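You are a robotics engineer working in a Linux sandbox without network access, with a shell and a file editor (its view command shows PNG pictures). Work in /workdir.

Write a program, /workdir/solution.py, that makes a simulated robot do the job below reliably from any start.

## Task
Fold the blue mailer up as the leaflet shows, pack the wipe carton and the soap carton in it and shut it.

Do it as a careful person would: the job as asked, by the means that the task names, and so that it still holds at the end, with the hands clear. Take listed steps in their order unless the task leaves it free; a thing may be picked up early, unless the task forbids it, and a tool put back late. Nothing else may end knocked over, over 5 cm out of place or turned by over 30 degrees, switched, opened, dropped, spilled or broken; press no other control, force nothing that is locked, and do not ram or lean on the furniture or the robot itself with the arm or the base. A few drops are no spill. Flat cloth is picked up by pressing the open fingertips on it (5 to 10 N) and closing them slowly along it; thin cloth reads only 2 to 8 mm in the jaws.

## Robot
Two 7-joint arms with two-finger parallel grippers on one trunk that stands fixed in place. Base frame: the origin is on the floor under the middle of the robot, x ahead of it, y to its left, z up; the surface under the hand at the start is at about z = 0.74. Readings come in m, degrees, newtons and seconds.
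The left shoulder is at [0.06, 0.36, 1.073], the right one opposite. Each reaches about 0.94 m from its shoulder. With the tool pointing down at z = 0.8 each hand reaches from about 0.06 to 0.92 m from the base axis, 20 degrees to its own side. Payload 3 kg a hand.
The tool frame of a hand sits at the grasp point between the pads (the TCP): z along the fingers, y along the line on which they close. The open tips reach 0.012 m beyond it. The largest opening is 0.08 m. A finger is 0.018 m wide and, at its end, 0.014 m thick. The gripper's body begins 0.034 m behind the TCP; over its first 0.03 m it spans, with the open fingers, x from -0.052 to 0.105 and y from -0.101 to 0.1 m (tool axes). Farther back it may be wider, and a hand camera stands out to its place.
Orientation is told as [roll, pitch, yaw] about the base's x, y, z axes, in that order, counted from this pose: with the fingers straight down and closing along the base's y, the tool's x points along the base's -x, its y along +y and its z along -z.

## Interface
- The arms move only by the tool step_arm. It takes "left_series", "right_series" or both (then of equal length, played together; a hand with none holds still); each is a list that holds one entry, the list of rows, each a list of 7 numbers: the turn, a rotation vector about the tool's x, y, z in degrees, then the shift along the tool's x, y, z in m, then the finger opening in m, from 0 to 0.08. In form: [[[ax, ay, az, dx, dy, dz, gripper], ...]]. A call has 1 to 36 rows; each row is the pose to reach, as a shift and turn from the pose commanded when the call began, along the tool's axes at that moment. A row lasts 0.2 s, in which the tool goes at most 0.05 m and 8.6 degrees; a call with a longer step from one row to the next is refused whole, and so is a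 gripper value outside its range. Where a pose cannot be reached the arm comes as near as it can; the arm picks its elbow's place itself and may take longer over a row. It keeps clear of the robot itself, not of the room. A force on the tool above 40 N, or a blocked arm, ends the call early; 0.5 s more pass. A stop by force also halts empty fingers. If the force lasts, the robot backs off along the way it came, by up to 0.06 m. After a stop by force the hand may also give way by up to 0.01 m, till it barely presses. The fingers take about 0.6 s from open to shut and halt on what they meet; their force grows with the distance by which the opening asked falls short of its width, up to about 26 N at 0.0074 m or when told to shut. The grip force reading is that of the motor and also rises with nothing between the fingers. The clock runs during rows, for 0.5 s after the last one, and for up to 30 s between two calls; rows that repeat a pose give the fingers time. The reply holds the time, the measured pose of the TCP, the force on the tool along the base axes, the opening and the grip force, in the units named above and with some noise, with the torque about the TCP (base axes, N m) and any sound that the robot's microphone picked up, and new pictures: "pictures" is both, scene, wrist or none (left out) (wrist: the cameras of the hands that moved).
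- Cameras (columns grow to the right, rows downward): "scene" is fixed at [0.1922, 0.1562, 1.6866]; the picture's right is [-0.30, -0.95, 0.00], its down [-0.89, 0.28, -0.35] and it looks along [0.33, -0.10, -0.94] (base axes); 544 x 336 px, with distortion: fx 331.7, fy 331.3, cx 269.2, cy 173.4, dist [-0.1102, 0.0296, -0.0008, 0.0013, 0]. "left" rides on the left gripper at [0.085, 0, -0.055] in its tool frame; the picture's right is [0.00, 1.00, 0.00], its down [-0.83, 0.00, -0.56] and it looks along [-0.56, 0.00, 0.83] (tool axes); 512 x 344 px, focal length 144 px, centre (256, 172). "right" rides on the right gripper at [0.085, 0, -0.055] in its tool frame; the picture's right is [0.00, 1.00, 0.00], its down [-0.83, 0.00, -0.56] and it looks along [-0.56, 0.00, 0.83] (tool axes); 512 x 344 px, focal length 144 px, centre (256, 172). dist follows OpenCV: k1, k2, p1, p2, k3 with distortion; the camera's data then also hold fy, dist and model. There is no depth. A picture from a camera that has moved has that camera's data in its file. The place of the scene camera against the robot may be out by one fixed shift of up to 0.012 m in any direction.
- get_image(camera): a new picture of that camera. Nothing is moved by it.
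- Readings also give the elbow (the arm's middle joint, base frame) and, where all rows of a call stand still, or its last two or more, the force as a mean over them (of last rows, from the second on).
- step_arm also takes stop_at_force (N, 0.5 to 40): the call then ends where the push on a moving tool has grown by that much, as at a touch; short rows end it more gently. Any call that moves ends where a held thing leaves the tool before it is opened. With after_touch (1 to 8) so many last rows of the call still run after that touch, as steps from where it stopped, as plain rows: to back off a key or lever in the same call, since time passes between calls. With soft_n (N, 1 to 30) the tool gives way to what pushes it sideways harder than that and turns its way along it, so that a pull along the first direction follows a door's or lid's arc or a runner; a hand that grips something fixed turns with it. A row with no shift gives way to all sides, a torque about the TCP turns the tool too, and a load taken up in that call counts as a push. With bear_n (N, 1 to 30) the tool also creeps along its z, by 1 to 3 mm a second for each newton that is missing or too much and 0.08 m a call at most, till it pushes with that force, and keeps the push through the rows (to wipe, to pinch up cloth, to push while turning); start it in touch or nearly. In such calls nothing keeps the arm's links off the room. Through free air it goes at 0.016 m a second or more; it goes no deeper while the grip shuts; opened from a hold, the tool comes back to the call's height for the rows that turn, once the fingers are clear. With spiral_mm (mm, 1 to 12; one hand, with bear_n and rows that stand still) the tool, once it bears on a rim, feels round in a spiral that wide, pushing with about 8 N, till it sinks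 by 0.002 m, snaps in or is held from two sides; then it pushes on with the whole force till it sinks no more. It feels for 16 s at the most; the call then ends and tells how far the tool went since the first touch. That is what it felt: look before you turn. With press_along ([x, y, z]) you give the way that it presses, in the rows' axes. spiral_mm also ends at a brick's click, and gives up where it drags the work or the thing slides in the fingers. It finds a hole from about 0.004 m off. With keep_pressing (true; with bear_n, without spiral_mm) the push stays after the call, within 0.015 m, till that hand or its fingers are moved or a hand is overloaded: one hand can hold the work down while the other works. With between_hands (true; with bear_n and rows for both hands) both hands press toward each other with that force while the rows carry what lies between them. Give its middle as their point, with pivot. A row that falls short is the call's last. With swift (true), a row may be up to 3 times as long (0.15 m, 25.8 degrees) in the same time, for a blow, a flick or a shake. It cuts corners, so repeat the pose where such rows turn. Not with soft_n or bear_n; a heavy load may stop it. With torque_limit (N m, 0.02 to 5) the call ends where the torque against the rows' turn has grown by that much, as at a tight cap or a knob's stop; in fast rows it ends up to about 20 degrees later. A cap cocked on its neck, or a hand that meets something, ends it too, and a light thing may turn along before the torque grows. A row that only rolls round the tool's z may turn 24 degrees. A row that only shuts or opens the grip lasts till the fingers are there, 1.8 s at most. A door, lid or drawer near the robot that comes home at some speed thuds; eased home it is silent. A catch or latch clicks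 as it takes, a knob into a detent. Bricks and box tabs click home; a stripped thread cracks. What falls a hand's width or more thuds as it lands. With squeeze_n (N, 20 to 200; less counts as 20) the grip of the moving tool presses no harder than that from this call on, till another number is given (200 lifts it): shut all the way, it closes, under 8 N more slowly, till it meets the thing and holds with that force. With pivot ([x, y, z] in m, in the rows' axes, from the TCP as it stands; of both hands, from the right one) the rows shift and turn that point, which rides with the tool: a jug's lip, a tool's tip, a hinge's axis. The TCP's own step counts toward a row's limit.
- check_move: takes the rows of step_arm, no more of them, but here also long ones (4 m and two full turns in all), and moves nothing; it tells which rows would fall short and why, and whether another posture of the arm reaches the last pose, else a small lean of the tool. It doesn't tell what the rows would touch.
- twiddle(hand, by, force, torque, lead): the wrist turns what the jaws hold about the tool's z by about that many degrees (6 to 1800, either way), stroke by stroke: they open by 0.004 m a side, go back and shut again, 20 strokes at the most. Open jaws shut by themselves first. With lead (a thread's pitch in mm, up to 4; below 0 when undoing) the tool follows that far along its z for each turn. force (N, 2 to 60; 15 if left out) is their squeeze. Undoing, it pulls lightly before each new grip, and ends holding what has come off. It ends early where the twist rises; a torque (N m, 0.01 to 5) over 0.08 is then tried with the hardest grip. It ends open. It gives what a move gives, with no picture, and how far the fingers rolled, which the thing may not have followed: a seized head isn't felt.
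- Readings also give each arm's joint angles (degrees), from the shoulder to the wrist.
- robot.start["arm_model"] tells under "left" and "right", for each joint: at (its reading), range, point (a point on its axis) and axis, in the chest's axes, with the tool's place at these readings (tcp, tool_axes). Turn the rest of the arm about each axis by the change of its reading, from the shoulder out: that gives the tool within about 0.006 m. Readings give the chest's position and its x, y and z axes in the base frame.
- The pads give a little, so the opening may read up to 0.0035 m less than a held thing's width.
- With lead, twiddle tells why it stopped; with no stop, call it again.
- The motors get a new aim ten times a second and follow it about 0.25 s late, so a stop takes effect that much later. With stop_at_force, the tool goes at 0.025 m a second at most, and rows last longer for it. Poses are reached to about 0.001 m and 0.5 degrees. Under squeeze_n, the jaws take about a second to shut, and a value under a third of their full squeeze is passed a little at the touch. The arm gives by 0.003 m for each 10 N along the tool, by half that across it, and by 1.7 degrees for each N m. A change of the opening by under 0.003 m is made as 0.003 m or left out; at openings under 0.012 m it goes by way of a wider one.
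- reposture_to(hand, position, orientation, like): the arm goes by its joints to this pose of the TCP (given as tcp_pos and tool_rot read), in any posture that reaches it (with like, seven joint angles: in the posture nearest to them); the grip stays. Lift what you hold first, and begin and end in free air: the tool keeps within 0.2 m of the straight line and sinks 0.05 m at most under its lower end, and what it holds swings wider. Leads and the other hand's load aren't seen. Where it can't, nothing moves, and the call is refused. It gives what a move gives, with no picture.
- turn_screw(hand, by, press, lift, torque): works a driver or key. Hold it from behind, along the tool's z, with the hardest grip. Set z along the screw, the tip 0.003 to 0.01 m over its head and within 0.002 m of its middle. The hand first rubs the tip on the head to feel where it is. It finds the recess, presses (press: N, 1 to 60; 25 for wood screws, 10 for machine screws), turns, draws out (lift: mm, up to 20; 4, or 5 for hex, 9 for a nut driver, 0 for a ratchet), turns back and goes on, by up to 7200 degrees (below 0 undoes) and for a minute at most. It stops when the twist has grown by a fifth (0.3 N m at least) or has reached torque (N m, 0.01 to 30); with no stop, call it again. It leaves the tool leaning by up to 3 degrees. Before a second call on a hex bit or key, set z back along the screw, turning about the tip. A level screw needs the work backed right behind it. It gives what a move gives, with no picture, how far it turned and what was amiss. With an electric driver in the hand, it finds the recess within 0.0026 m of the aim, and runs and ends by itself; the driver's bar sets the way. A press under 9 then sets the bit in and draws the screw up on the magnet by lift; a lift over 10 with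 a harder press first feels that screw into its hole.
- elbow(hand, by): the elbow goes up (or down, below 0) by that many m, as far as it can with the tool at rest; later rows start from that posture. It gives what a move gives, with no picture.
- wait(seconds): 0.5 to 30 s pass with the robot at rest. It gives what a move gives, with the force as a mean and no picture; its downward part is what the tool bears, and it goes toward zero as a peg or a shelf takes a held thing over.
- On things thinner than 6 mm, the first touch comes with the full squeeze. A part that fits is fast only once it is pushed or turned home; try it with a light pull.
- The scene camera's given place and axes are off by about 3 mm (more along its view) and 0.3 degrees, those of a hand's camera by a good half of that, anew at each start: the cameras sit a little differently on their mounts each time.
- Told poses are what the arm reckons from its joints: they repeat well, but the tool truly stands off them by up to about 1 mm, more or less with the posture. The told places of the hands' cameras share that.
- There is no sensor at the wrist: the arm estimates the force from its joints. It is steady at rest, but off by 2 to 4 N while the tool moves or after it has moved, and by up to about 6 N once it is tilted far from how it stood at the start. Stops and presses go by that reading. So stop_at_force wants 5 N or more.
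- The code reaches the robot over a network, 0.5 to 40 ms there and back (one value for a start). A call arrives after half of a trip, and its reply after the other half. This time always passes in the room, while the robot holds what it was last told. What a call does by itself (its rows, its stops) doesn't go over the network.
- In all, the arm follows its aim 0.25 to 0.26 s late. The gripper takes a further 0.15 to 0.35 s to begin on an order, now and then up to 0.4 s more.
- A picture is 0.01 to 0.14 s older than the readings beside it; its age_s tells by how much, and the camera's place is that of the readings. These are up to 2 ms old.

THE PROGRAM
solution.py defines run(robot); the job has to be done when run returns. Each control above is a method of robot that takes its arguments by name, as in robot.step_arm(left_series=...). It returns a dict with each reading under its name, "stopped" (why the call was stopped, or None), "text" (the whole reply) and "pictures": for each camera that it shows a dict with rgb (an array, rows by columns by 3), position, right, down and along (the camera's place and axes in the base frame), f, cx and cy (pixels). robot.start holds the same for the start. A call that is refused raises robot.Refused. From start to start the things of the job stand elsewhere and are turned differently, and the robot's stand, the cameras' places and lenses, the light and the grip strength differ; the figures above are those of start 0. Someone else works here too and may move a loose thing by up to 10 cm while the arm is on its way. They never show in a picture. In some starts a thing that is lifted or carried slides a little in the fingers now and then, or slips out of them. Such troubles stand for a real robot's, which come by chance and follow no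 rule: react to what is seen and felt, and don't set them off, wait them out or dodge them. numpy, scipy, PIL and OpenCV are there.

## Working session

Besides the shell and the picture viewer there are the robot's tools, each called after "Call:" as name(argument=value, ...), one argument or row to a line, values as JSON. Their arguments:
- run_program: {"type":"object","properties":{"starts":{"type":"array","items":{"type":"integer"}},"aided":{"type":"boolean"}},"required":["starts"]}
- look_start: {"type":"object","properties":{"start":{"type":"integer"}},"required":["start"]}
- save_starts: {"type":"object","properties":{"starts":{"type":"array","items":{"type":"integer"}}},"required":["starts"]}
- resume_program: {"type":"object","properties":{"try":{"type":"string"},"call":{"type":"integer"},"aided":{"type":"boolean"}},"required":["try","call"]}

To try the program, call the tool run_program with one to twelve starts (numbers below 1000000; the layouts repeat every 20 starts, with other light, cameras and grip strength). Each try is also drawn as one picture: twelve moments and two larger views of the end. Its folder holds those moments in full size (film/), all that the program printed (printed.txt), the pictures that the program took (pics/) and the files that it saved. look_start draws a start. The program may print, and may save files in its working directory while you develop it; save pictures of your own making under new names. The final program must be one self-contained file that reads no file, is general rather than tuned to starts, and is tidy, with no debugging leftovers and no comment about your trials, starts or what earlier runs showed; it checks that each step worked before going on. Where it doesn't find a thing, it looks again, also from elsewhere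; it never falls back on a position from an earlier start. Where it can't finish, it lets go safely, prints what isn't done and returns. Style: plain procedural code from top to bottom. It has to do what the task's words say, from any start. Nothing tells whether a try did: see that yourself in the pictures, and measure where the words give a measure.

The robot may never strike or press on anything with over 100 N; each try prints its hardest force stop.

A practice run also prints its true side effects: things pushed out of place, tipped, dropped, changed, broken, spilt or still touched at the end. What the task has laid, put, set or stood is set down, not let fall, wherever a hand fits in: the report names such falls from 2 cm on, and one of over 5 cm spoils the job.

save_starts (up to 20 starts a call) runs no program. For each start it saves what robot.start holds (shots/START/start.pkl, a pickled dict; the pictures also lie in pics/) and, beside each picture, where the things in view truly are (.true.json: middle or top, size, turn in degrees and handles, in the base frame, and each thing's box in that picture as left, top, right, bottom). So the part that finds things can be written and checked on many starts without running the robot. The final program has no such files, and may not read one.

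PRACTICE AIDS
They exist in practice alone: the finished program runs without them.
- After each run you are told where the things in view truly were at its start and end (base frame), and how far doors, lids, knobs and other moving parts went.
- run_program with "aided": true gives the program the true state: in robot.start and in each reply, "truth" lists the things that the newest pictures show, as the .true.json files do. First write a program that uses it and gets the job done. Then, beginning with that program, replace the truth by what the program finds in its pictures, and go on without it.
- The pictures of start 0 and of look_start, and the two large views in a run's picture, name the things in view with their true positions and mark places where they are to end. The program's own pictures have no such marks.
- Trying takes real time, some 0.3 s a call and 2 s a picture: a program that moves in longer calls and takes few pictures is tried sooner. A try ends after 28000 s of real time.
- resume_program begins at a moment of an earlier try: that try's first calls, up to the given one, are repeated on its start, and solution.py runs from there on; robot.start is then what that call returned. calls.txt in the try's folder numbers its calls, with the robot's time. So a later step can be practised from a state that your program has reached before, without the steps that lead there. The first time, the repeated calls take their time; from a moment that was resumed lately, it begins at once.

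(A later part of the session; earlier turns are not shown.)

```bash
cd /workdir && ls && cat core.py
```

```text
__pycache__
b.sh
chk.py
cmp.py
core.py
dev.py
e1.py
hand_meas.py
ikfit.py
kin.py
layouts.pkl
lg.py
lib0.py
model.py
mont.py
o1.txt
o2.txt
opt2.py
opt3.py
opt_ear.py
ortho.py
pics
post.py
pr.sh
runs
shots
sim.py
solution.py
start0
steps.py
sv.py
t1.py
t2.py
t3.py
tab.py
v
import re

import cv2
import numpy as np
from scipy.spatial.transform import Rotation as Rot

HANDS = ("left", "right")
DOWN = np.diag([-1.0, 1.0, -1.0])   # tool axes with the fingers straight down
TIP = 12.0                          # the fingertips reach this far beyond the TCP
S = {}                              # robot, last reply, commanded poses, pose of the mailer


class Trouble(Exception):
    """A step cannot go on as planned."""


def turn(axes, degrees):
    return Rot.from_euler(axes, degrees, degrees=True).as_matrix()


def measured(hand):
    """The TCP (mm) and the tool's axes as last read."""
    return 1000 * np.array(S["last"][hand + "_tcp_pos"]), turn("xyz", S["last"][hand + "_tool_rot"]) @ DOWN


def set_box(x, y, heading):
    S["origin"], S["heading"] = np.array([x, y, S["table"]]), heading
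    S["axes"] = turn("z", heading)


def pose(point, heading=0, lean=0, roll=0, gap=0, at=(0, 0, 0), side=1, step=40):
    """A hand pose that puts the point `at` of the fingertips on `point` of the mailer's frame.

    lean tilts the hand toward its camera; side -1 mirrors the pose; step is the way per row."""
    axes = S["axes"] @ turn("ZYX", [side * heading, -lean, side * roll]) @ DOWN
    place = S["origin"] + S["axes"] @ (np.array(point, float) * [1, side, 1])
    return place - axes @ [at[0], side * at[1], TIP - at[2]], axes, gap, step


def attitude(hand, axes):
    """Heading, pitch and roll of a tool, with the heading inside the range of that hand's wrist."""
    angles = Rot.from_matrix(axes @ DOWN).as_euler("ZYX", degrees=True)
    middle = -85 if hand == "left" else 90
    angles[0] = (angles[0] - middle + 180) % 360 + middle - 180
    return angles


def rows_through(hand, poses, start, most=8.3):
    place, angles = start[0], attitude(hand, start[1])
    rows = []
    for goal, axes, gap, step in poses:
        change = attitude(hand, axes) - angles
        samples = Rot.from_euler("ZYX", angles + np.linspace(0, 1, 21)[:, None] * change, degrees=True)
        swing = 20 * np.degrees((samples[:-1].inv() * samples[1:]).magnitude().max())
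        count = int(np.ceil(max(1, np.linalg.norm(goal - place) / step - 1e-6, swing / most)))
        for part in np.arange(1, count + 1) / count:
            rows.append((place + (goal - place) * part, turn("ZYX", angles + change * part) @ DOWN, gap))
        place, angles = goal, angles + change
    return rows


def series(hand, rows):
    place, axes = S[hand][:2]
    return [[[*Rot.from_matrix(axes.T @ a).as_rotvec(degrees=True).tolist(), *(axes.T @ (p - place) / 1000).tolist(), gap / 1000]
             for p, a, gap in rows]]


def move(paths, jolts=3):
    """Take each hand through its poses. After a jolt go on gently; a lasting stop is trouble."""
    rows = {hand: rows_through(hand, paths.get(hand, []), S[hand]) or [S[hand]] for hand in HANDS}
    count = max(map(len, rows.values()))
    rows = {hand: r + r[-1:] * (count - len(r)) for hand, r in rows.items()}
    for first in range(0, count, 36):
        reply = S["last"] = S["robot"].step_arm(**{hand + "_series": series(hand, rows[hand][first:first + 36]) for hand in paths})
        S["clicks"] += reply.get("heard", "").count("click")
        stop = re.search(r"row (\d+)", reply["stopped"] or "")
        reached = min(first + (int(stop[1]) if stop else 36), count) - 1
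        for hand in HANDS:
            S[hand] = rows[hand][reached]
            if reply["stopped"] or hand + " hand out of reach" in reply["text"]:
                S[hand] = (*measured(hand), S[hand][2])
        if reply["stopped"]:
            if not jolts or "blocked" in reply["stopped"] or "other arm" in reply["stopped"]:
                raise Trouble(reply["stopped"])
            return move({hand: [(*rows[hand][reached], 2)] + [(*row, 15) for row in rows[hand][reached:]] for hand in HANDS}, jolts - 1)


def wait(seconds):
    S["last"] = S["robot"].wait(seconds=seconds)


def begin(robot):
    S.update(robot=robot, last=robot.start, model=robot.start["arm_model"], table=740.0, angles={}, clicks=0)
    for hand in HANDS:
        S[hand] = (*measured(hand), float(np.clip(1000 * robot.start[hand + "_width"], 0, 80)))


def pushing(hand, where, force):
    """The pose `where`, aimed so far beyond a touch that the arm pushes with this force (mailer's axes)."""
    outward = (where[0] - [60, 360 if hand == "left" else -360, 0]) * [1, 1, 0]
    outward /= np.linalg.norm(outward)
    force = S["axes"] @ force
    give = force * [0.43, 0.43, 0.38] + 0.13 * (outward * force[2] + np.array([0, 0, outward @ force]))
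    return (where[0] + give, *where[1:])


def arm(hand, joints):
    """For these joint angles: the TCP, the tool's axes, the Jacobian, and points in elbow, forearm and wrist."""
    model = S["model"][hand]
    axes, shift = np.array(S["last"]["chest axes"]).T, np.array(S["last"]["chest position"])
    points, ways = [], []
    for point, way, change in zip(np.array(model["point"]), np.array(model["axis"]), np.radians(joints - model["at"])):
        points.append(axes @ point + shift)
        ways.append(axes @ way)
        spin = cv2.Rodrigues(way * change)[0]
        axes, shift = axes @ spin, shift + axes @ (point - spin @ point)
    tcp = axes @ model["tcp"] + shift
    jacobian = np.hstack([np.cross(ways, tcp - points), ways]).T
    bulk = [points[3], (points[3] + points[5]) / 2, points[5], points[5] + ways[5] * (-0.08 if hand == "left" else 0.08), points[6]]
    return 1000 * tcp, axes @ np.array(model["tool_axes"]).T, jacobian, 1000 * np.array(bulk)


def follow(hand, joints, place, axes, rounds=2):
    """The joint angles that the arm takes on as its tool goes to a pose nearby."""
    for _ in range(rounds):
        tcp, tool, jacobian, _ = arm(hand, joints)
        error = np.r_[(place - tcp) / 1000, cv2.Rodrigues(axes @ tool.T)[0].ravel()]
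        change = np.degrees(jacobian.T @ np.linalg.solve(jacobian @ jacobian.T + 1e-5 * np.eye(6), error))
        joints = joints + change / max(1, np.abs(change).max() / 30)
    return joints


def rehearse(hand, joints, poses, others):
    """How much room an arm keeps, on its way through these poses, from its limits, the lid and the other arm."""
    low, high = np.array(S["model"][hand]["range"]).T
    rooms, trail = [], []
    lid_axes, lid_shift = panel_frames(S["angles"])["lid"]
    for place, axes, _ in rows_through(hand, [(*p[:3], 90) for p in poses], arm(hand, joints)[:2], 16):
        joints = follow(hand, joints, place, axes)
        bulk = arm(hand, joints)[3]
        lid = np.abs(((bulk[:4] - S["origin"]) @ S["axes"] - lid_shift) @ lid_axes - [200, 0, 10]) - [105, 125, 20]
        rooms.append(min(2 * np.min([joints - low, high - joints]), joints[3] - 30, joints[5] + 13,
                         (bulk[0, 1] if hand == "left" else -bulk[0, 1]) / 6, (bulk[0, 2] - 1050) / 3,
                         np.hypot(bulk[2:4, 0] - 60, np.abs(bulk[2:4, 1]) - 360).min() / 2 - 80,
                         np.linalg.norm(np.maximum(lid, 0), axis=1).min() - 55,
                         np.linalg.norm(bulk[:4, None] - others, axis=2).min(initial=999) / 2 - 60))
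        trail.append(bulk)
    return min(rooms) + 0.1 * np.mean(rooms), np.vstack(trail)


def get_ready(paths):
    """Where the way through these poses needs it, swing an arm's elbow round, high above the table."""
    others = np.zeros((0, 3))
    for hand, poses in paths.items():
        rest = parked(1 if hand == "left" else -1)
        high = above(rest, 150)
        room, trail = rehearse(hand, np.array(S["last"][hand + "_joint angles"]), poses + [rest], others)
        choice = None
        for swing in range(-45, 76, 15) if room < 22 else ():
            guess = np.array([-70 * np.sign(swing), abs(swing), 90 * np.sign(swing), 140, -swing, 50, swing - 75.0])
            joints = follow(hand, guess, *high[:2], 8)
            result = rehearse(hand, joints, [high, rest] + poses + [rest], others)
            if result[0] > room + 2:
                choice, (room, trail) = joints, result
        S.setdefault("rooms", []).append((hand, room, choice))  # DEV
        if choice is not None:
            move({hand: [high]})
            S["last"] = S["robot"].reposture_to(hand=hand, position=(high[0] / 1000).tolist(), like=choice.tolist(),
                                                orientation=Rot.from_matrix(high[1] @ DOWN).as_euler("xyz", degrees=True).tolist())
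            move({hand: [rest]})
        others = trail
```

```bash
cd /workdir && cat steps.py
```

```text
# The blank, lying flat: parent, a point of the crease, the way from it into the panel, outline.
PANELS = {
    "base": (None, (0, 0), (1, 0), [(-64, -103), (64, -103), (64, 103), (-64, 103)]),
    "front": ("base", (-64, 0), (-1, 0), [(-126, -100), (-64, -100), (-64, 100), (-126, 100)]),
    "back": ("base", (64, 0), (1, 0), [(64, -100), (127, -100), (127, 100), (64, 100)]),
    "lid": ("back", (127, 0), (1, 0), [(127, -93), (251.5, -93), (251.5, 93), (127, 93)]),
    "tuck": ("lid", (251.5, 0), (1, 0), [(251.5, -88), (295, -88), (309, -74), (309, 74), (295, 88), (251.5, 88)]),
}
EAR = [(67, 100), (67, 157), (70, 160), (109, 160), (122.5, 135), (124.5, 100)]
for sign, mark in ((1, "+"), (-1, "-")):
    for name, parent, crease, outline in (
            ("front ear", "front", 100, [(-u, v) for u, v in EAR]),
            ("back ear", "back", 100, EAR),
            ("outer", "base", 103, [(-65, 103), (65, 103), (65, 166.3), (-65, 166.3)]),
            ("top", "outer" + mark, 166.3, [(-61, 166.3), (61, 166.3), (61, 173.1), (-61, 173.1)]),
            ("inner", "top" + mark, 173.1, [(-61, 173.1), (61, 173.1), (58, 235), (-58, 235)]),
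            ("wing", "lid", 92, [(128, 92), (139, 116), (158, 134), (182, 148), (226, 148), (246.7, 92)])):
        PANELS[name + mark] = (parent, (0, sign * crease), (0, sign), [(u, sign * v) for u, v in outline])


def panel_frames(angles):
    """For each panel, the turn and shift that take its points from the flat blank to the folded one."""
    frames = {"base": (np.eye(3), np.array([0, 0, 1.5]))}
    for name, (parent, crease, way, _) in list(PANELS.items())[1:]:
        fold = Rot.from_rotvec(np.array([way[1], -way[0], 0]) * np.radians(angles.get(name, 0))).as_matrix()
        axes, shift = frames[parent]
        crease = np.array([*crease, 0.0])
        frames[name] = (axes @ fold, shift + axes @ (crease - fold @ crease))
    return frames


def corner(across, along, height, gap):
    """A point on one of the four outer edges of the pair of fingers, `height` back from their tips."""
    return across * (8.8 + 0.05 * height), along * (gap / 2 + 14 + 0.34 * height), height


def sweep(plan, first, last, side=1, step=6):
    """Poses that keep a finger against the outside of a panel, from one stage of a plan to another."""
    keys = np.array(plan["keys"], float)
    poses = []
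    for stage in np.linspace(first, last, int(abs(last - first) / 4) + 2):
        *angles, u, v, height, heading, lean, roll = [np.interp(stage, keys[:, 0], k) for k in keys.T[1:]]
        angles = dict(zip(plan["creases"], angles))
        axes, shift = panel_frames(angles)[plan["creases"][-1]]
        if "corner" in plan:
            at, off = corner(*plan["corner"], height, plan["gap"]), 0
        else:
            at, off = (0, 0, 0), np.abs(axes[:, 2] @ turn("ZYX", [heading, -lean, roll])) @ corner(1, 1, 0, plan["gap"])
        poses.append(pose(axes @ [u, v, -1.5 - off] + shift, heading, lean, roll, plan["gap"], at, side, step))
        S.setdefault("dbg", []).append((stage, angles, poses[-1]))  # DEV
    return poses


# Rows of keys: stage, the creases' angles, the touched point of the blank, its height on the finger,
# and the hand's heading, lean and roll.
FRONT_WALL = dict(creases=["front"], corner=(-1, -1), gap=30, keys=[
    (6, 6, -126, -29, 5.5, 3, 0, 6.4),
    (14, 14, -126, -29, 5.5, 3, 15, 3),
    (30, 30, -126, -29, 5.5, 1, 25, 0),
    (50, 50, -126, -29, 6, 0, 25, 0),
    (65, 65, -126, -29, 12, 0, 25, 0),
    (65.1, 65.1, -114, -29, 0, 0, 25, 0),
    (150, 150, -114, -29, 0, 0, 32, 0)])
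BACK_WALL = dict(creases=["front", "back", "lid", "wing+"], corner=(1, -1), gap=0, keys=[
    (2, 80, 1.8, 0, 0, 241.2, 107, 4.5, 15, 0, 11),
    (10, 80, 7, 4, 0, 241.2, 107, 4.5, 10, -5, 5),
    (25, 80, 20, 9, 0, 241.2, 107, 5, -15, 0, -8),
    (45, 80, 40, 10, 3, 237, 119, 10, -60, 22, -10),
    (65, 80, 60, 10, 4, 234, 127, 18, -80, 35, -5),
    (105, 80, 100, 10, 4, 234, 127, 18, -80, 35, 0)])
BACK_CREASE = dict(creases=["front", "back", "lid", "tuck"], corner=(1, -1), gap=30, keys=[
    (30, 80, 30, 0, 0, 313, -29, 22, 0, 0, 0),
    (45, 80, 45, 0, 0, 309, -29, 22, 0, 0, 0),
    (82, 80, 82, 9, 2, 309, -29, 22, 0, 0, 0),
    (82.1, 80, 82.1, 9, 2, 287, -29, 0, 0, 0, 0),
    (150, 80, 150, 11, 2, 287, -29, 0, 0, 5, 0)])


def hands_of(side):
    """The hand that works on this side of the mailer, and the one that holds it meanwhile."""
    return HANDS if side > 0 else HANDS[::-1]


def pressing(side, spot, force=(0, 0, 0), height=3.0, step=0.7):
    """The holding hand's pose with its fingertips on a spot of flat card."""
    u, v, heading, lean, gap = spot
    where = pose((u, v, height), heading, lean, 0, gap, (8.8, 0, 0), -side, step)
    return pushing(hands_of(side)[1], where, np.array(force, float))


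def catch_edge(plan, side, spot, push, weight):
    """Get a finger behind the edge of a flap that lies on the table.

    One corner of the fingertips lifts the edge by friction while the other stays down, then that one takes over."""
    worker, holder = hands_of(side)
    *_, u, v, height, heading, _, roll = plan["keys"][0]
    face, gap = plan["corner"][0], plan["gap"]
    span = gap + 28
    skew = face * np.degrees(2.6 / span)
    across, along = turn("z", heading + skew).T[:2]
    inward = -face * across
    edge = np.array([u, v, 0]) + span * along

    def at(out, z, tilt=0.0, step=1.0):
        return pose(edge - out * inward + [0, 0, z], heading + 2 * skew, 2 * face, tilt, gap, corner(face, 1, 0, gap), side, step)

    move({worker: [at(8, 100, step=40)], holder: [pressing(side, spot, height=100, step=40)]})
    move({worker: [at(8, 14, step=30), at(8, 2.5, -1, 4), at(8, -1.2, -1, 0.45)],
          holder: [pressing(side, spot, height=16, step=30), pressing(side, spot, height=6, step=3)]})
    S["table"] += measured(worker)[0][2] - S[worker][0][2] - 1.2
    set_box(*S["origin"][:2], S["heading"])
    tell("table %.1f" % S["table"], worker[0])  # DEV
    move({worker: [at(8, 1.2, -1), at(5, 0.4, -1), at(-2, 0.4, -1)]})
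    tell("nudge", worker[0], "box")  # DEV
    force = push * inward * [1, side, 1]
    set_box(*(S["origin"] + S["axes"] @ force * 2.5 / push)[:2], S["heading"])
    move({holder: [pressing(side, spot), pressing(side, spot, (0, 0, -0.6 * weight)), pressing(side, spot, -0.5 * force - [0, 0, weight])],
          worker: [at(0.5, 0.4, -1)] * 12 + [pushing(worker, at(0, 0.4, -1, 0.6), force)]})
    tell("press", "lr", "box")  # DEV
    rise = 0.8 + span * np.sin(np.radians(roll))
    move({worker: [pushing(worker, at(0, rise, roll, 0.8), force + [0, 0, 1.5])]})
    tell("raised", worker[0], S["keys"]+" box")  # DEV
    stage = plan["keys"][0][0]
    move({worker: [pushing(worker, sweep(plan, stage, stage, side, 0.3)[0], force)]})
    tell("caught", worker[0], S["keys"]+" box")  # DEV
    return force


def raise_flap(plan, side, spot, push, weight, stage):
    worker, holder = hands_of(side)
    get_ready({worker: sweep(plan, plan["keys"][0][0], stage, side)[::3], holder: [pressing(side, spot)]})
    force = catch_edge(plan, side, spot, push, weight)
    start = sweep(plan, plan["keys"][0][0], 40, side)
    fading = np.interp(np.linspace(0, 1, len(start)), [0.4, 1], [1, 0.3])
    start = [pushing(worker, p, force * f) for p, f in zip(start, fading)]
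    for k in range(1, len(start), 3):  # DEV
        move({worker: start[k:k+3]}); tell("up", worker[0], S["keys"])  # DEV
    move({worker: sweep(plan, 40, stage, side)})
    tell("swept", worker[0], S["keys"]+" box")  # DEV


def back_off(hand, way=80):
    """The pose reached by drawing the hand straight back from where it is."""
    place, axes, gap = S[hand]
    return place - way * axes[:, 2], axes, gap, 25


def above(where, way=80):
    return where[0] + [0, 0, way], where[1], where[2], 40


def parked(side):
    """The pose beside the mailer from which a hand's camera sees it, kept clear of the shoulder."""
    place, *rest = pose((-20, 250, 160), -90, gap=80, side=side, step=45)
    place[0] = max(place[0], 400)
    return place, *rest


def park():
    move({"left": [parked(1)], "right": [parked(-1)]})


def fold_front_wall():
    spot, side = (28, 0, -180, 24, 0), 1 if S["heading"] < 0 else -1
    raise_flap(FRONT_WALL, side, spot, 8.5, 25, 139)
    wait(6)
    move({hands_of(side)[0]: sweep(FRONT_WALL, 139, 62, side, 10)})
    let_go(side, spot)
    tell("free", "", "fw rfe box")  # DEV


def let_go(side, spot):
    worker, holder = hands_of(side)
    move({worker: [back_off(worker)], holder: [pressing(side, spot, step=2), pressing(side, spot, height=110, step=30)]})


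def raise_back_wall():
    spot = (-35, 0, 0, 3, 75)
    raise_flap(BACK_WALL, -1, spot, 6, 24, 96)
    wait(4)
    move({"right": sweep(BACK_WALL, 96, 45, -1, 14)})
    tell("back", "r", "bw l box")  # DEV
    let_go(-1, spot)


def crease_back_wall():
    spot = (0, 205, -90, 8, 75)
    start = sweep(BACK_CREASE, 36, 36, -1, 25)[0]
    way_in = [pose((120, -200, 230), 30, gap=30), above(start, 70)]
    get_ready({"right": way_in + sweep(BACK_CREASE, 36, 138, -1)[::3], "left": [pressing(-1, spot)]})
    move({"right": way_in, "left": [pressing(-1, spot, height=60, step=40)]})
    move({"right": [start], "left": [pressing(-1, spot, height=16, step=30), pressing(-1, spot, height=6, step=3),
                                     pressing(-1, spot), pressing(-1, spot, (0, 0, -22))]})
    tell("flap", "l", "bw l box")  # DEV
    for a, b in ((36, 60), (60, 90), (90, 125), (125, 138)):
        move({"right": sweep(BACK_CREASE, a, b, -1, 18)})
        tell(b, "r", "bw l tf rbe box")  # DEV
    wait(6)
    tell("held", "r", "bw l tf rbe box")  # DEV
    move({"right": sweep(BACK_CREASE, 138, 62, -1, 18)})
    let_go(-1, spot)
    tell("free", "", "fw bw l tf rbe box")  # DEV


def route(points, side, gap=0, step=8):
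    """Poses from rows of u, v, z, heading, lean and roll."""
    return [pose(p[:3], *p[3:], gap=gap, side=side, step=step) for p in points]


BACK_EAR = [(52, 215, 50, -88, 15, 0), (49, 141, 22, -83, 24, -4), (13, 142, 26, -75, 21, -6), (-2, 113, 29, -49, 12, -2),
            (-4, 76, 32, -24, 2, -2), (7, 46, 30, -8, 2, -2), (18, 19, 29, -11, 4, -5)]
FRONT_EAR = [(-95, 145, 80, -25, 5, 0), (-95, 141, 18, -25, 13, 0), (-64, 149, 18, -25, 16, -3), (-43, 146, 21, -25, 12, -10),
             (-20, 126, 27, -25, 5, -11), (-12, 103, 26, -22, 0, -6), (-24, 72, 22, -12, -9, -4)]


def dwell(poses, seconds):
    return poses + poses[-1:] * int(5 * seconds)


def fold_ears(side, spot):
    worker, holder = hands_of(side)
    k = "lr"[side < 0]  # DEV
    back, front = route(BACK_EAR, side, 80), route(FRONT_EAR, side)
    get_ready({worker: back + front, holder: [pressing(side, spot)]})
    move({worker: route(BACK_EAR[:1], side, 80, 35),
          holder: [pressing(side, spot, height=60, step=40), pressing(side, spot, height=16, step=30)]})
    move({worker: back[1:2], holder: [pressing(side, spot, height=6, step=3), pressing(side, spot), pressing(side, spot, (0, 0, -16))]})
    move({worker: back[2:5]})
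    tell("be", "lr", f"bw {k}be box")  # DEV
    move({worker: dwell(back[5:], 4.5)})
    tell("held", "lr", f"fw bw {k}be box")  # DEV
    move({worker: route(BACK_EAR[5:3:-1] + [(-8, 90, 34, -20, 3, -2)], side, 80, 12) + route([(-20, 100, 90, -10, 3, -2)], side, 80, 25)
          + route(FRONT_EAR[:2], side, 0, 20)})
    tell("free", "", f"fw bw {k}be {k}fe box")  # DEV
    move({worker: front[2:4]})
    tell("fe", "lr", f"fw {k}fe box")  # DEV
    move({worker: dwell(front[4:], 4.5)})
    tell("held", "lr", f"fw bw {k}fe {k}be box")  # DEV
    move({worker: route(FRONT_EAR[5:3:-1] + [(-20, 150, 30, 0, 0, -10)], side, step=12)})
    let_go(side, spot)


def slide_mailer(x, y, heading):
    """Take the mailer by its front wall and slide it to this place on the table."""
    side = 1 if S["heading"] > 0 else -1
    hand = hands_of(side)[0]

    def at(z, gap, step):
        return pose((-64 - 0.12 * z, 35, z), -90, 0, -7, gap, side=side, step=step)

    get_ready({hand: [at(35, 0, 40)]})
    move({hand: [at(110, 50, 40), at(35, 50, 20), at(35, 0, 20)]})
    move({hand: [at(35, 0, 20)]})
    set_box(x, y, heading)
    move({hand: [at(35, 0, 15)]})
    move({hand: [at(35, 50, 20)]})
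    move({hand: [at(110, 50, 30)]})


SIDE_WALL = dict(creases=["outer+", "top+", "inner+"], corner=(-1, -1), gap=0, keys=[
    (3, 3, 0.3, 0.3, -14, 235, 4.5, -90, 0, 11),
    (12, 9, 3, 3, -14, 235, 4.5, -90, 12, 4),
    (25, 19, 6, 6, -14, 235, 5, -90, 18, 0),
    (45, 39, 6, 6, -14, 235, 8, -90, 15, 0),
    (60, 54, 6, 6, -14, 235, 18, -90, 10, 0)])


def pinching(side, z=40, gap=0, force=(0, 0, 0), step=20):
    """The holding hand's pose with the front wall between its fingers."""
    return pushing(hands_of(side)[1], pose((-64, 58, z), -90, 18, 0, gap, side=-side, step=step), np.array(force, float))


def gripping(panel, angles, point, way, gap, side, step=20, back=0, camera=-90):
    """The pose with a panel between the fingers, which point this way (degrees) on the flat blank."""
    axes, shift = panel_frames(angles)[panel]
    tool = axes @ turn("ZYZ", [way, 90, camera])
    heading, pitch, roll = Rot.from_matrix(tool @ DOWN).as_euler("ZYX", degrees=True)
    return pose(axes @ [*point, 0] + shift - back * tool[:, 2], heading, -pitch, roll, gap, side=side, step=step)


def roll_side_wall(side, first=True):
    worker, holder = hands_of(side)
    k = "lr"[side < 0]; keys = f"{k}ow {k}wt {k}iw"  # DEV
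    plan = SIDE_WALL
    *_, u, v, height, heading, _, roll = plan["keys"][0]
    face, gap = plan["corner"][0], plan["gap"]
    span = gap + 28
    skew = face * np.degrees(2.6 / span)
    across, along = turn("z", heading).T[:2]
    inward = -face * across
    edge = np.array([u, v, 0]) + span * along
    plan = dict(plan, keys=[(*r[:7], r[7] - skew * (i < 2), *r[8:]) for i, r in enumerate(plan["keys"])])

    def at(out, z, tilt=0.0, step=1.0):
        return pose(edge - out * inward + [0, 0, z], heading + skew, 2 * face, tilt, gap, corner(face, 1, 0, gap), side, step)

    def tuck(wall, gap, back=0, bend=0):
        return gripping("tuck", dict(back=wall, lid=bend, tuck=bend), (280, 60), 215, gap, -side, 25, back)

    over = route([(0, 150, 103, -45, 3, 0), (-4, 112, 106, 0, 2, 0), (-6, 92, 103, 0, 2, 0)], side) + route([(-6, 95, 96, 0, 2, 0)], side, 25) \
        + route([(-6, 88, 80, 0, 2, 0), (-6, 85, 70, 0, 2, 0), (-6, 85, 60, 0, 2, 0), (-6, 85, 50, 0, 2, 0), (-6, 85, 40, 0, 2, 0), (-6, 85, 26, 0, 2, 0)], side, 44, 4)
    get_ready({worker: sweep(plan, 3, 60, side)[::3] + over, holder: [pinching(side)]})
    move({worker: [at(8, 60, step=40), at(8, 14, step=30)], holder: [pinching(side, 100, 60, step=40), pinching(side, 40, 60)]})
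    move({holder: [pinching(side)]})
    force = 6 * inward * [1, side, 1]
    move({holder: [pinching(side, 40, 0, -0.5 * force - [0, 0, 10], 1)], worker: [at(8, 2.5, -1, 4), at(6, 0.4, -1), at(2, 0.4, -1)]})
    for out in np.arange(0.5, -9, -1.5):
        move({worker: [at(out, 0.4, -1, 0.75)]})
        lag = (S[worker][0] - measured(worker)[0]) @ S["axes"] @ force / 6
        if lag > 1.7:
            break
    edge = edge - (out + lag) * inward
    shift = -(out + lag) * S["axes"] @ force / 6
    move({worker: [pushing(worker, at(0, 0.4, -1, 0.6), force)]})
    rise = 0.8 + span * np.sin(np.radians(roll))
    move({worker: [pushing(worker, at(0, rise, roll, 0.8), force + [0, 0, 1.5])]})
    set_box(*(S["origin"] + shift)[:2], S["heading"])
    tell("raised", k, keys + " box")  # DEV
    start = sweep(plan, 3, 40, side)
    fading = np.interp(np.linspace(0, 1, len(start)), [0.4, 1], [1, 0.3])
    move({worker: [pushing(worker, p, force * f) for p, f in zip(start, fading)] + sweep(plan, 40, 60, side)})
    move({worker: dwell(over[:4], 2), holder: [pinching(side, step=1)]})
    tell("up", k, keys + " bw box")  # DEV
    if first:
        move({holder: [pinching(side, 40, 60)]})
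        move({holder: [pinching(side, 100, 60), tuck(70, 80, 70)]})
        move({holder: [tuck(70, 80)]})
        move({holder: [tuck(70, 0)]})
        move({holder: [tuck(90, 0, 0, 3)]})
        tell("upright", holder[0], "fw bw l tf box")  # DEV
    move({worker: over[4:]})
    tell("down", k, keys + f" {k}be {k}fe fw bw box")  # DEV
    if not first:
        move({holder: [pinching(side, 40, 50)]})
    lock_side_wall(side)
    if first:
        move({holder: [tuck(90, 60, 0, 2)]})
    move({holder: [back_off(holder)]})
    tell("free", "", keys + " fw bw box")  # DEV


def lock_side_wall(side):
    hand = hands_of(side)[0]
    k = "lr"[side < 0]; keys = f"{k}ow {k}wt {k}iw"  # DEV

    def astride(z, gap, step=3):
        return route([(-6, min(99.6, 106.5 - gap / 2), z, 0, 2, 0)], side, gap, step)

    move({hand: dwell([p for gap in (36, 29, 25, 21, 17, 13, 9) for p in dwell(astride(26, gap), 0.4)], 1)})
    for gap in (9, 24):
        move({hand: astride(26, gap)})
        move({hand: dwell(astride(12.5, gap, 1), 1.5)})
        tell(gap, k, keys + " fw bw")  # DEV
        move({hand: astride(26, gap)})
    move({hand: astride(110, 24, 25)})


def pack(name, side):
    hand = hands_of(side)[0]
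    t = TR[name + " carton"]  # DEV
    (u, v, _), heading = (1000 * np.array(t["centre"]) - S["origin"]) @ S["axes"], t["yaw"] - S["heading"]  # DEV
    heading = (side * heading + 150) % 180 - 150

    def at(z, gap, step):
        return pose((u, side * v, z), heading, gap=gap, side=side, step=step)

    width = 1000 * min(t["size"][:2])  # DEV
    length = 1000 * max(t["size"][:2])  # DEV
    gate = max(275, side * v)
    way = route([(u, gate, 40, heading, 0, 0), (-25, gate, 88, 0, 3, 0), (-10, 34, 88, 0, 3, 0)], side, 0, 25)
    get_ready({hand: [at(100, 80, 40), at(6, 80, 20)] + way})
    move({hand: [at(100, 80, 40), at(6, 80, 20)]})
    move({hand: [at(6, 0, 20)]})
    tell("grip", hand[0])  # DEV
    move({hand: [at(40, 0, 15)] + way + route([(-2, 34, 76, 0, 3, 0)], side, 0, 10) + route([(7, 34, 76, 0, 3, 0), (3, 34, 76, 0, 3, 0)], side, 0, 3)})
    tell("over", hand[0], "bw l box")  # DEV
    snap(hand)  # DEV
    move({hand: route([(3, 34, 23, 0, 3, 0)], side, 0, 6)})
    tell("in", hand[0], "bw l box")  # DEV
    move({hand: route([(3, 34, 23, 0, 3, 0)], side, width + 9, 6)})
    move({hand: route([(-5, 34, 100, 0, 3, 0), (-25, 120, 140, 0, 3, 0)], side, width + 9, 25)})
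    tell("out", hand[0], "bw l box")  # DEV


def bearing(side, v=0, force=0, z=63.8, step=1):
    """The holding hand's pose with its open fingertips on top of the front wall."""
    return pushing(hands_of(side)[1], pose((-65, -v, z), 0, 15, 0, 80, side=-side, step=step), np.array([0, 0, -force]))


TUCK = dict(creases=["back", "tuck"], gap=0, keys=[
    (20, 89, 20, 300, 64, 0, -5, -10, -60),
    (60, 89, 60, 296, 64, 0, 5, -15, -60),
    (100, 89, 100, 300, 64, 0, 20, -15, -62),
    (135, 89, 135, 293, 68, 0, 29, -17, -66),
    (165, 89, 165, 294, 70, 0, 35, -17, -70)])
WING = dict(creases=["back", "tuck", "wing+"], gap=0, keys=[
    (-25, 89, 90, -25, 178, 130, 0, -112, 72, 0),
    (30, 89, 90, 30, 178, 133, 0, -100, 72, 0),
    (80, 89, 90, 80, 178, 130, 0, -90, 74, 0),
    (100, 89, 90, 100, 178, 148, 0, -90, 76, 0),
    (160, 89, 90, 160, 178, 138, 0, -95, 80, 0)])


def bear_on_front(side, v):
    holder = hands_of(side)[1]
    move({holder: route([(-90, 200, 130, -60, 5, 0)], -side, 80, 40) + [bearing(side, v, z=110, step=40), bearing(side, v, z=68, step=15)]})
    move({holder: [bearing(side, v, 19)]})


def leave_front(side, v):
    holder = hands_of(side)[1]
    move({holder: [bearing(side, v, step=2), bearing(side, v, z=110, step=20)] + route([(-90, 200, 130, -60, 5, 0)], -side, 80, 40) + [parked(-side)]})


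def bend_tuck():
    def at(angle, gap, back=0):
        return gripping("tuck", dict(back=89, tuck=angle), (290, 64), 245, gap, 1, 20, back, 90)

    way_in = route([(-60, 240, 240, -20, 0, -20), (20, 200, 290, 20, -35, -50)], 1, 60, 40)
    get_ready({"left": way_in + [at(0, 60, 60), at(0, 0), at(45, 0), at(85, 0)] + sweep(TUCK, 20, 157)[::3], "right": [bearing(1, -35)]})
    move({"left": way_in + [at(0, 60, 60)]})
    bear_on_front(1, -35)
    move({"left": [at(0, 60)]})
    move({"left": [at(0, 0)]})
    tell("pinch", "lr", "l tf box")  # DEV
    move({"left": dwell([at(angle, 0) for angle in range(5, 90, 5)], 1)})
    tell("turned", "lr", "l tf box")  # DEV
    move({"left": [at(75, 40)]})
    move({"left": [at(60, 40, 55), above(at(45, 0, 55), 30)] + sweep(TUCK, 20, 24, 1, 25)})
    tell("free", "", "l tf")  # DEV
    for a, b in ((24, 70), (70, 110), (110, 140), (140, 157)):  # DEV
        move({"left": sweep(TUCK, a, b)})
        tell(b, "l", "l tf box")  # DEV
    move({"left": dwell(sweep(TUCK, 157, 157), 4.5) + sweep(TUCK, 157, 70, 1, 12)})
    move({"left": [back_off("left", 110), way_in[0]]})
    tell("free", "", "l tf llw box")  # DEV
    leave_front(1, -35)


def bend_wing(side):
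    worker, holder = hands_of(side)
    k = "lr"[side < 0]  # DEV
    way_in = route([(40, 240, 150, -100, 45, 0), (110, 185, 125, -112, 72, 0)], side, 0, 35)
    get_ready({worker: way_in + sweep(WING, -25, 155, side)[::3], holder: [bearing(side, -20)]})
    move({worker: way_in})
    bear_on_front(side, -20)
    for a, b in ((-25, 30), (30, 80), (80, 120), (120, 155)):  # DEV
        move({worker: sweep(WING, a, b, side, 12)})
        tell(b, k, f"l {k}lw box")  # DEV
    move({worker: dwell(sweep(WING, 155, 155, side), 4.5) + sweep(WING, 155, 100, side, 12)})
    move({worker: [back_off(worker, 110)]})
    tell("free", "", f"l tf {k}lw box")  # DEV
    leave_front(side, -20)
```

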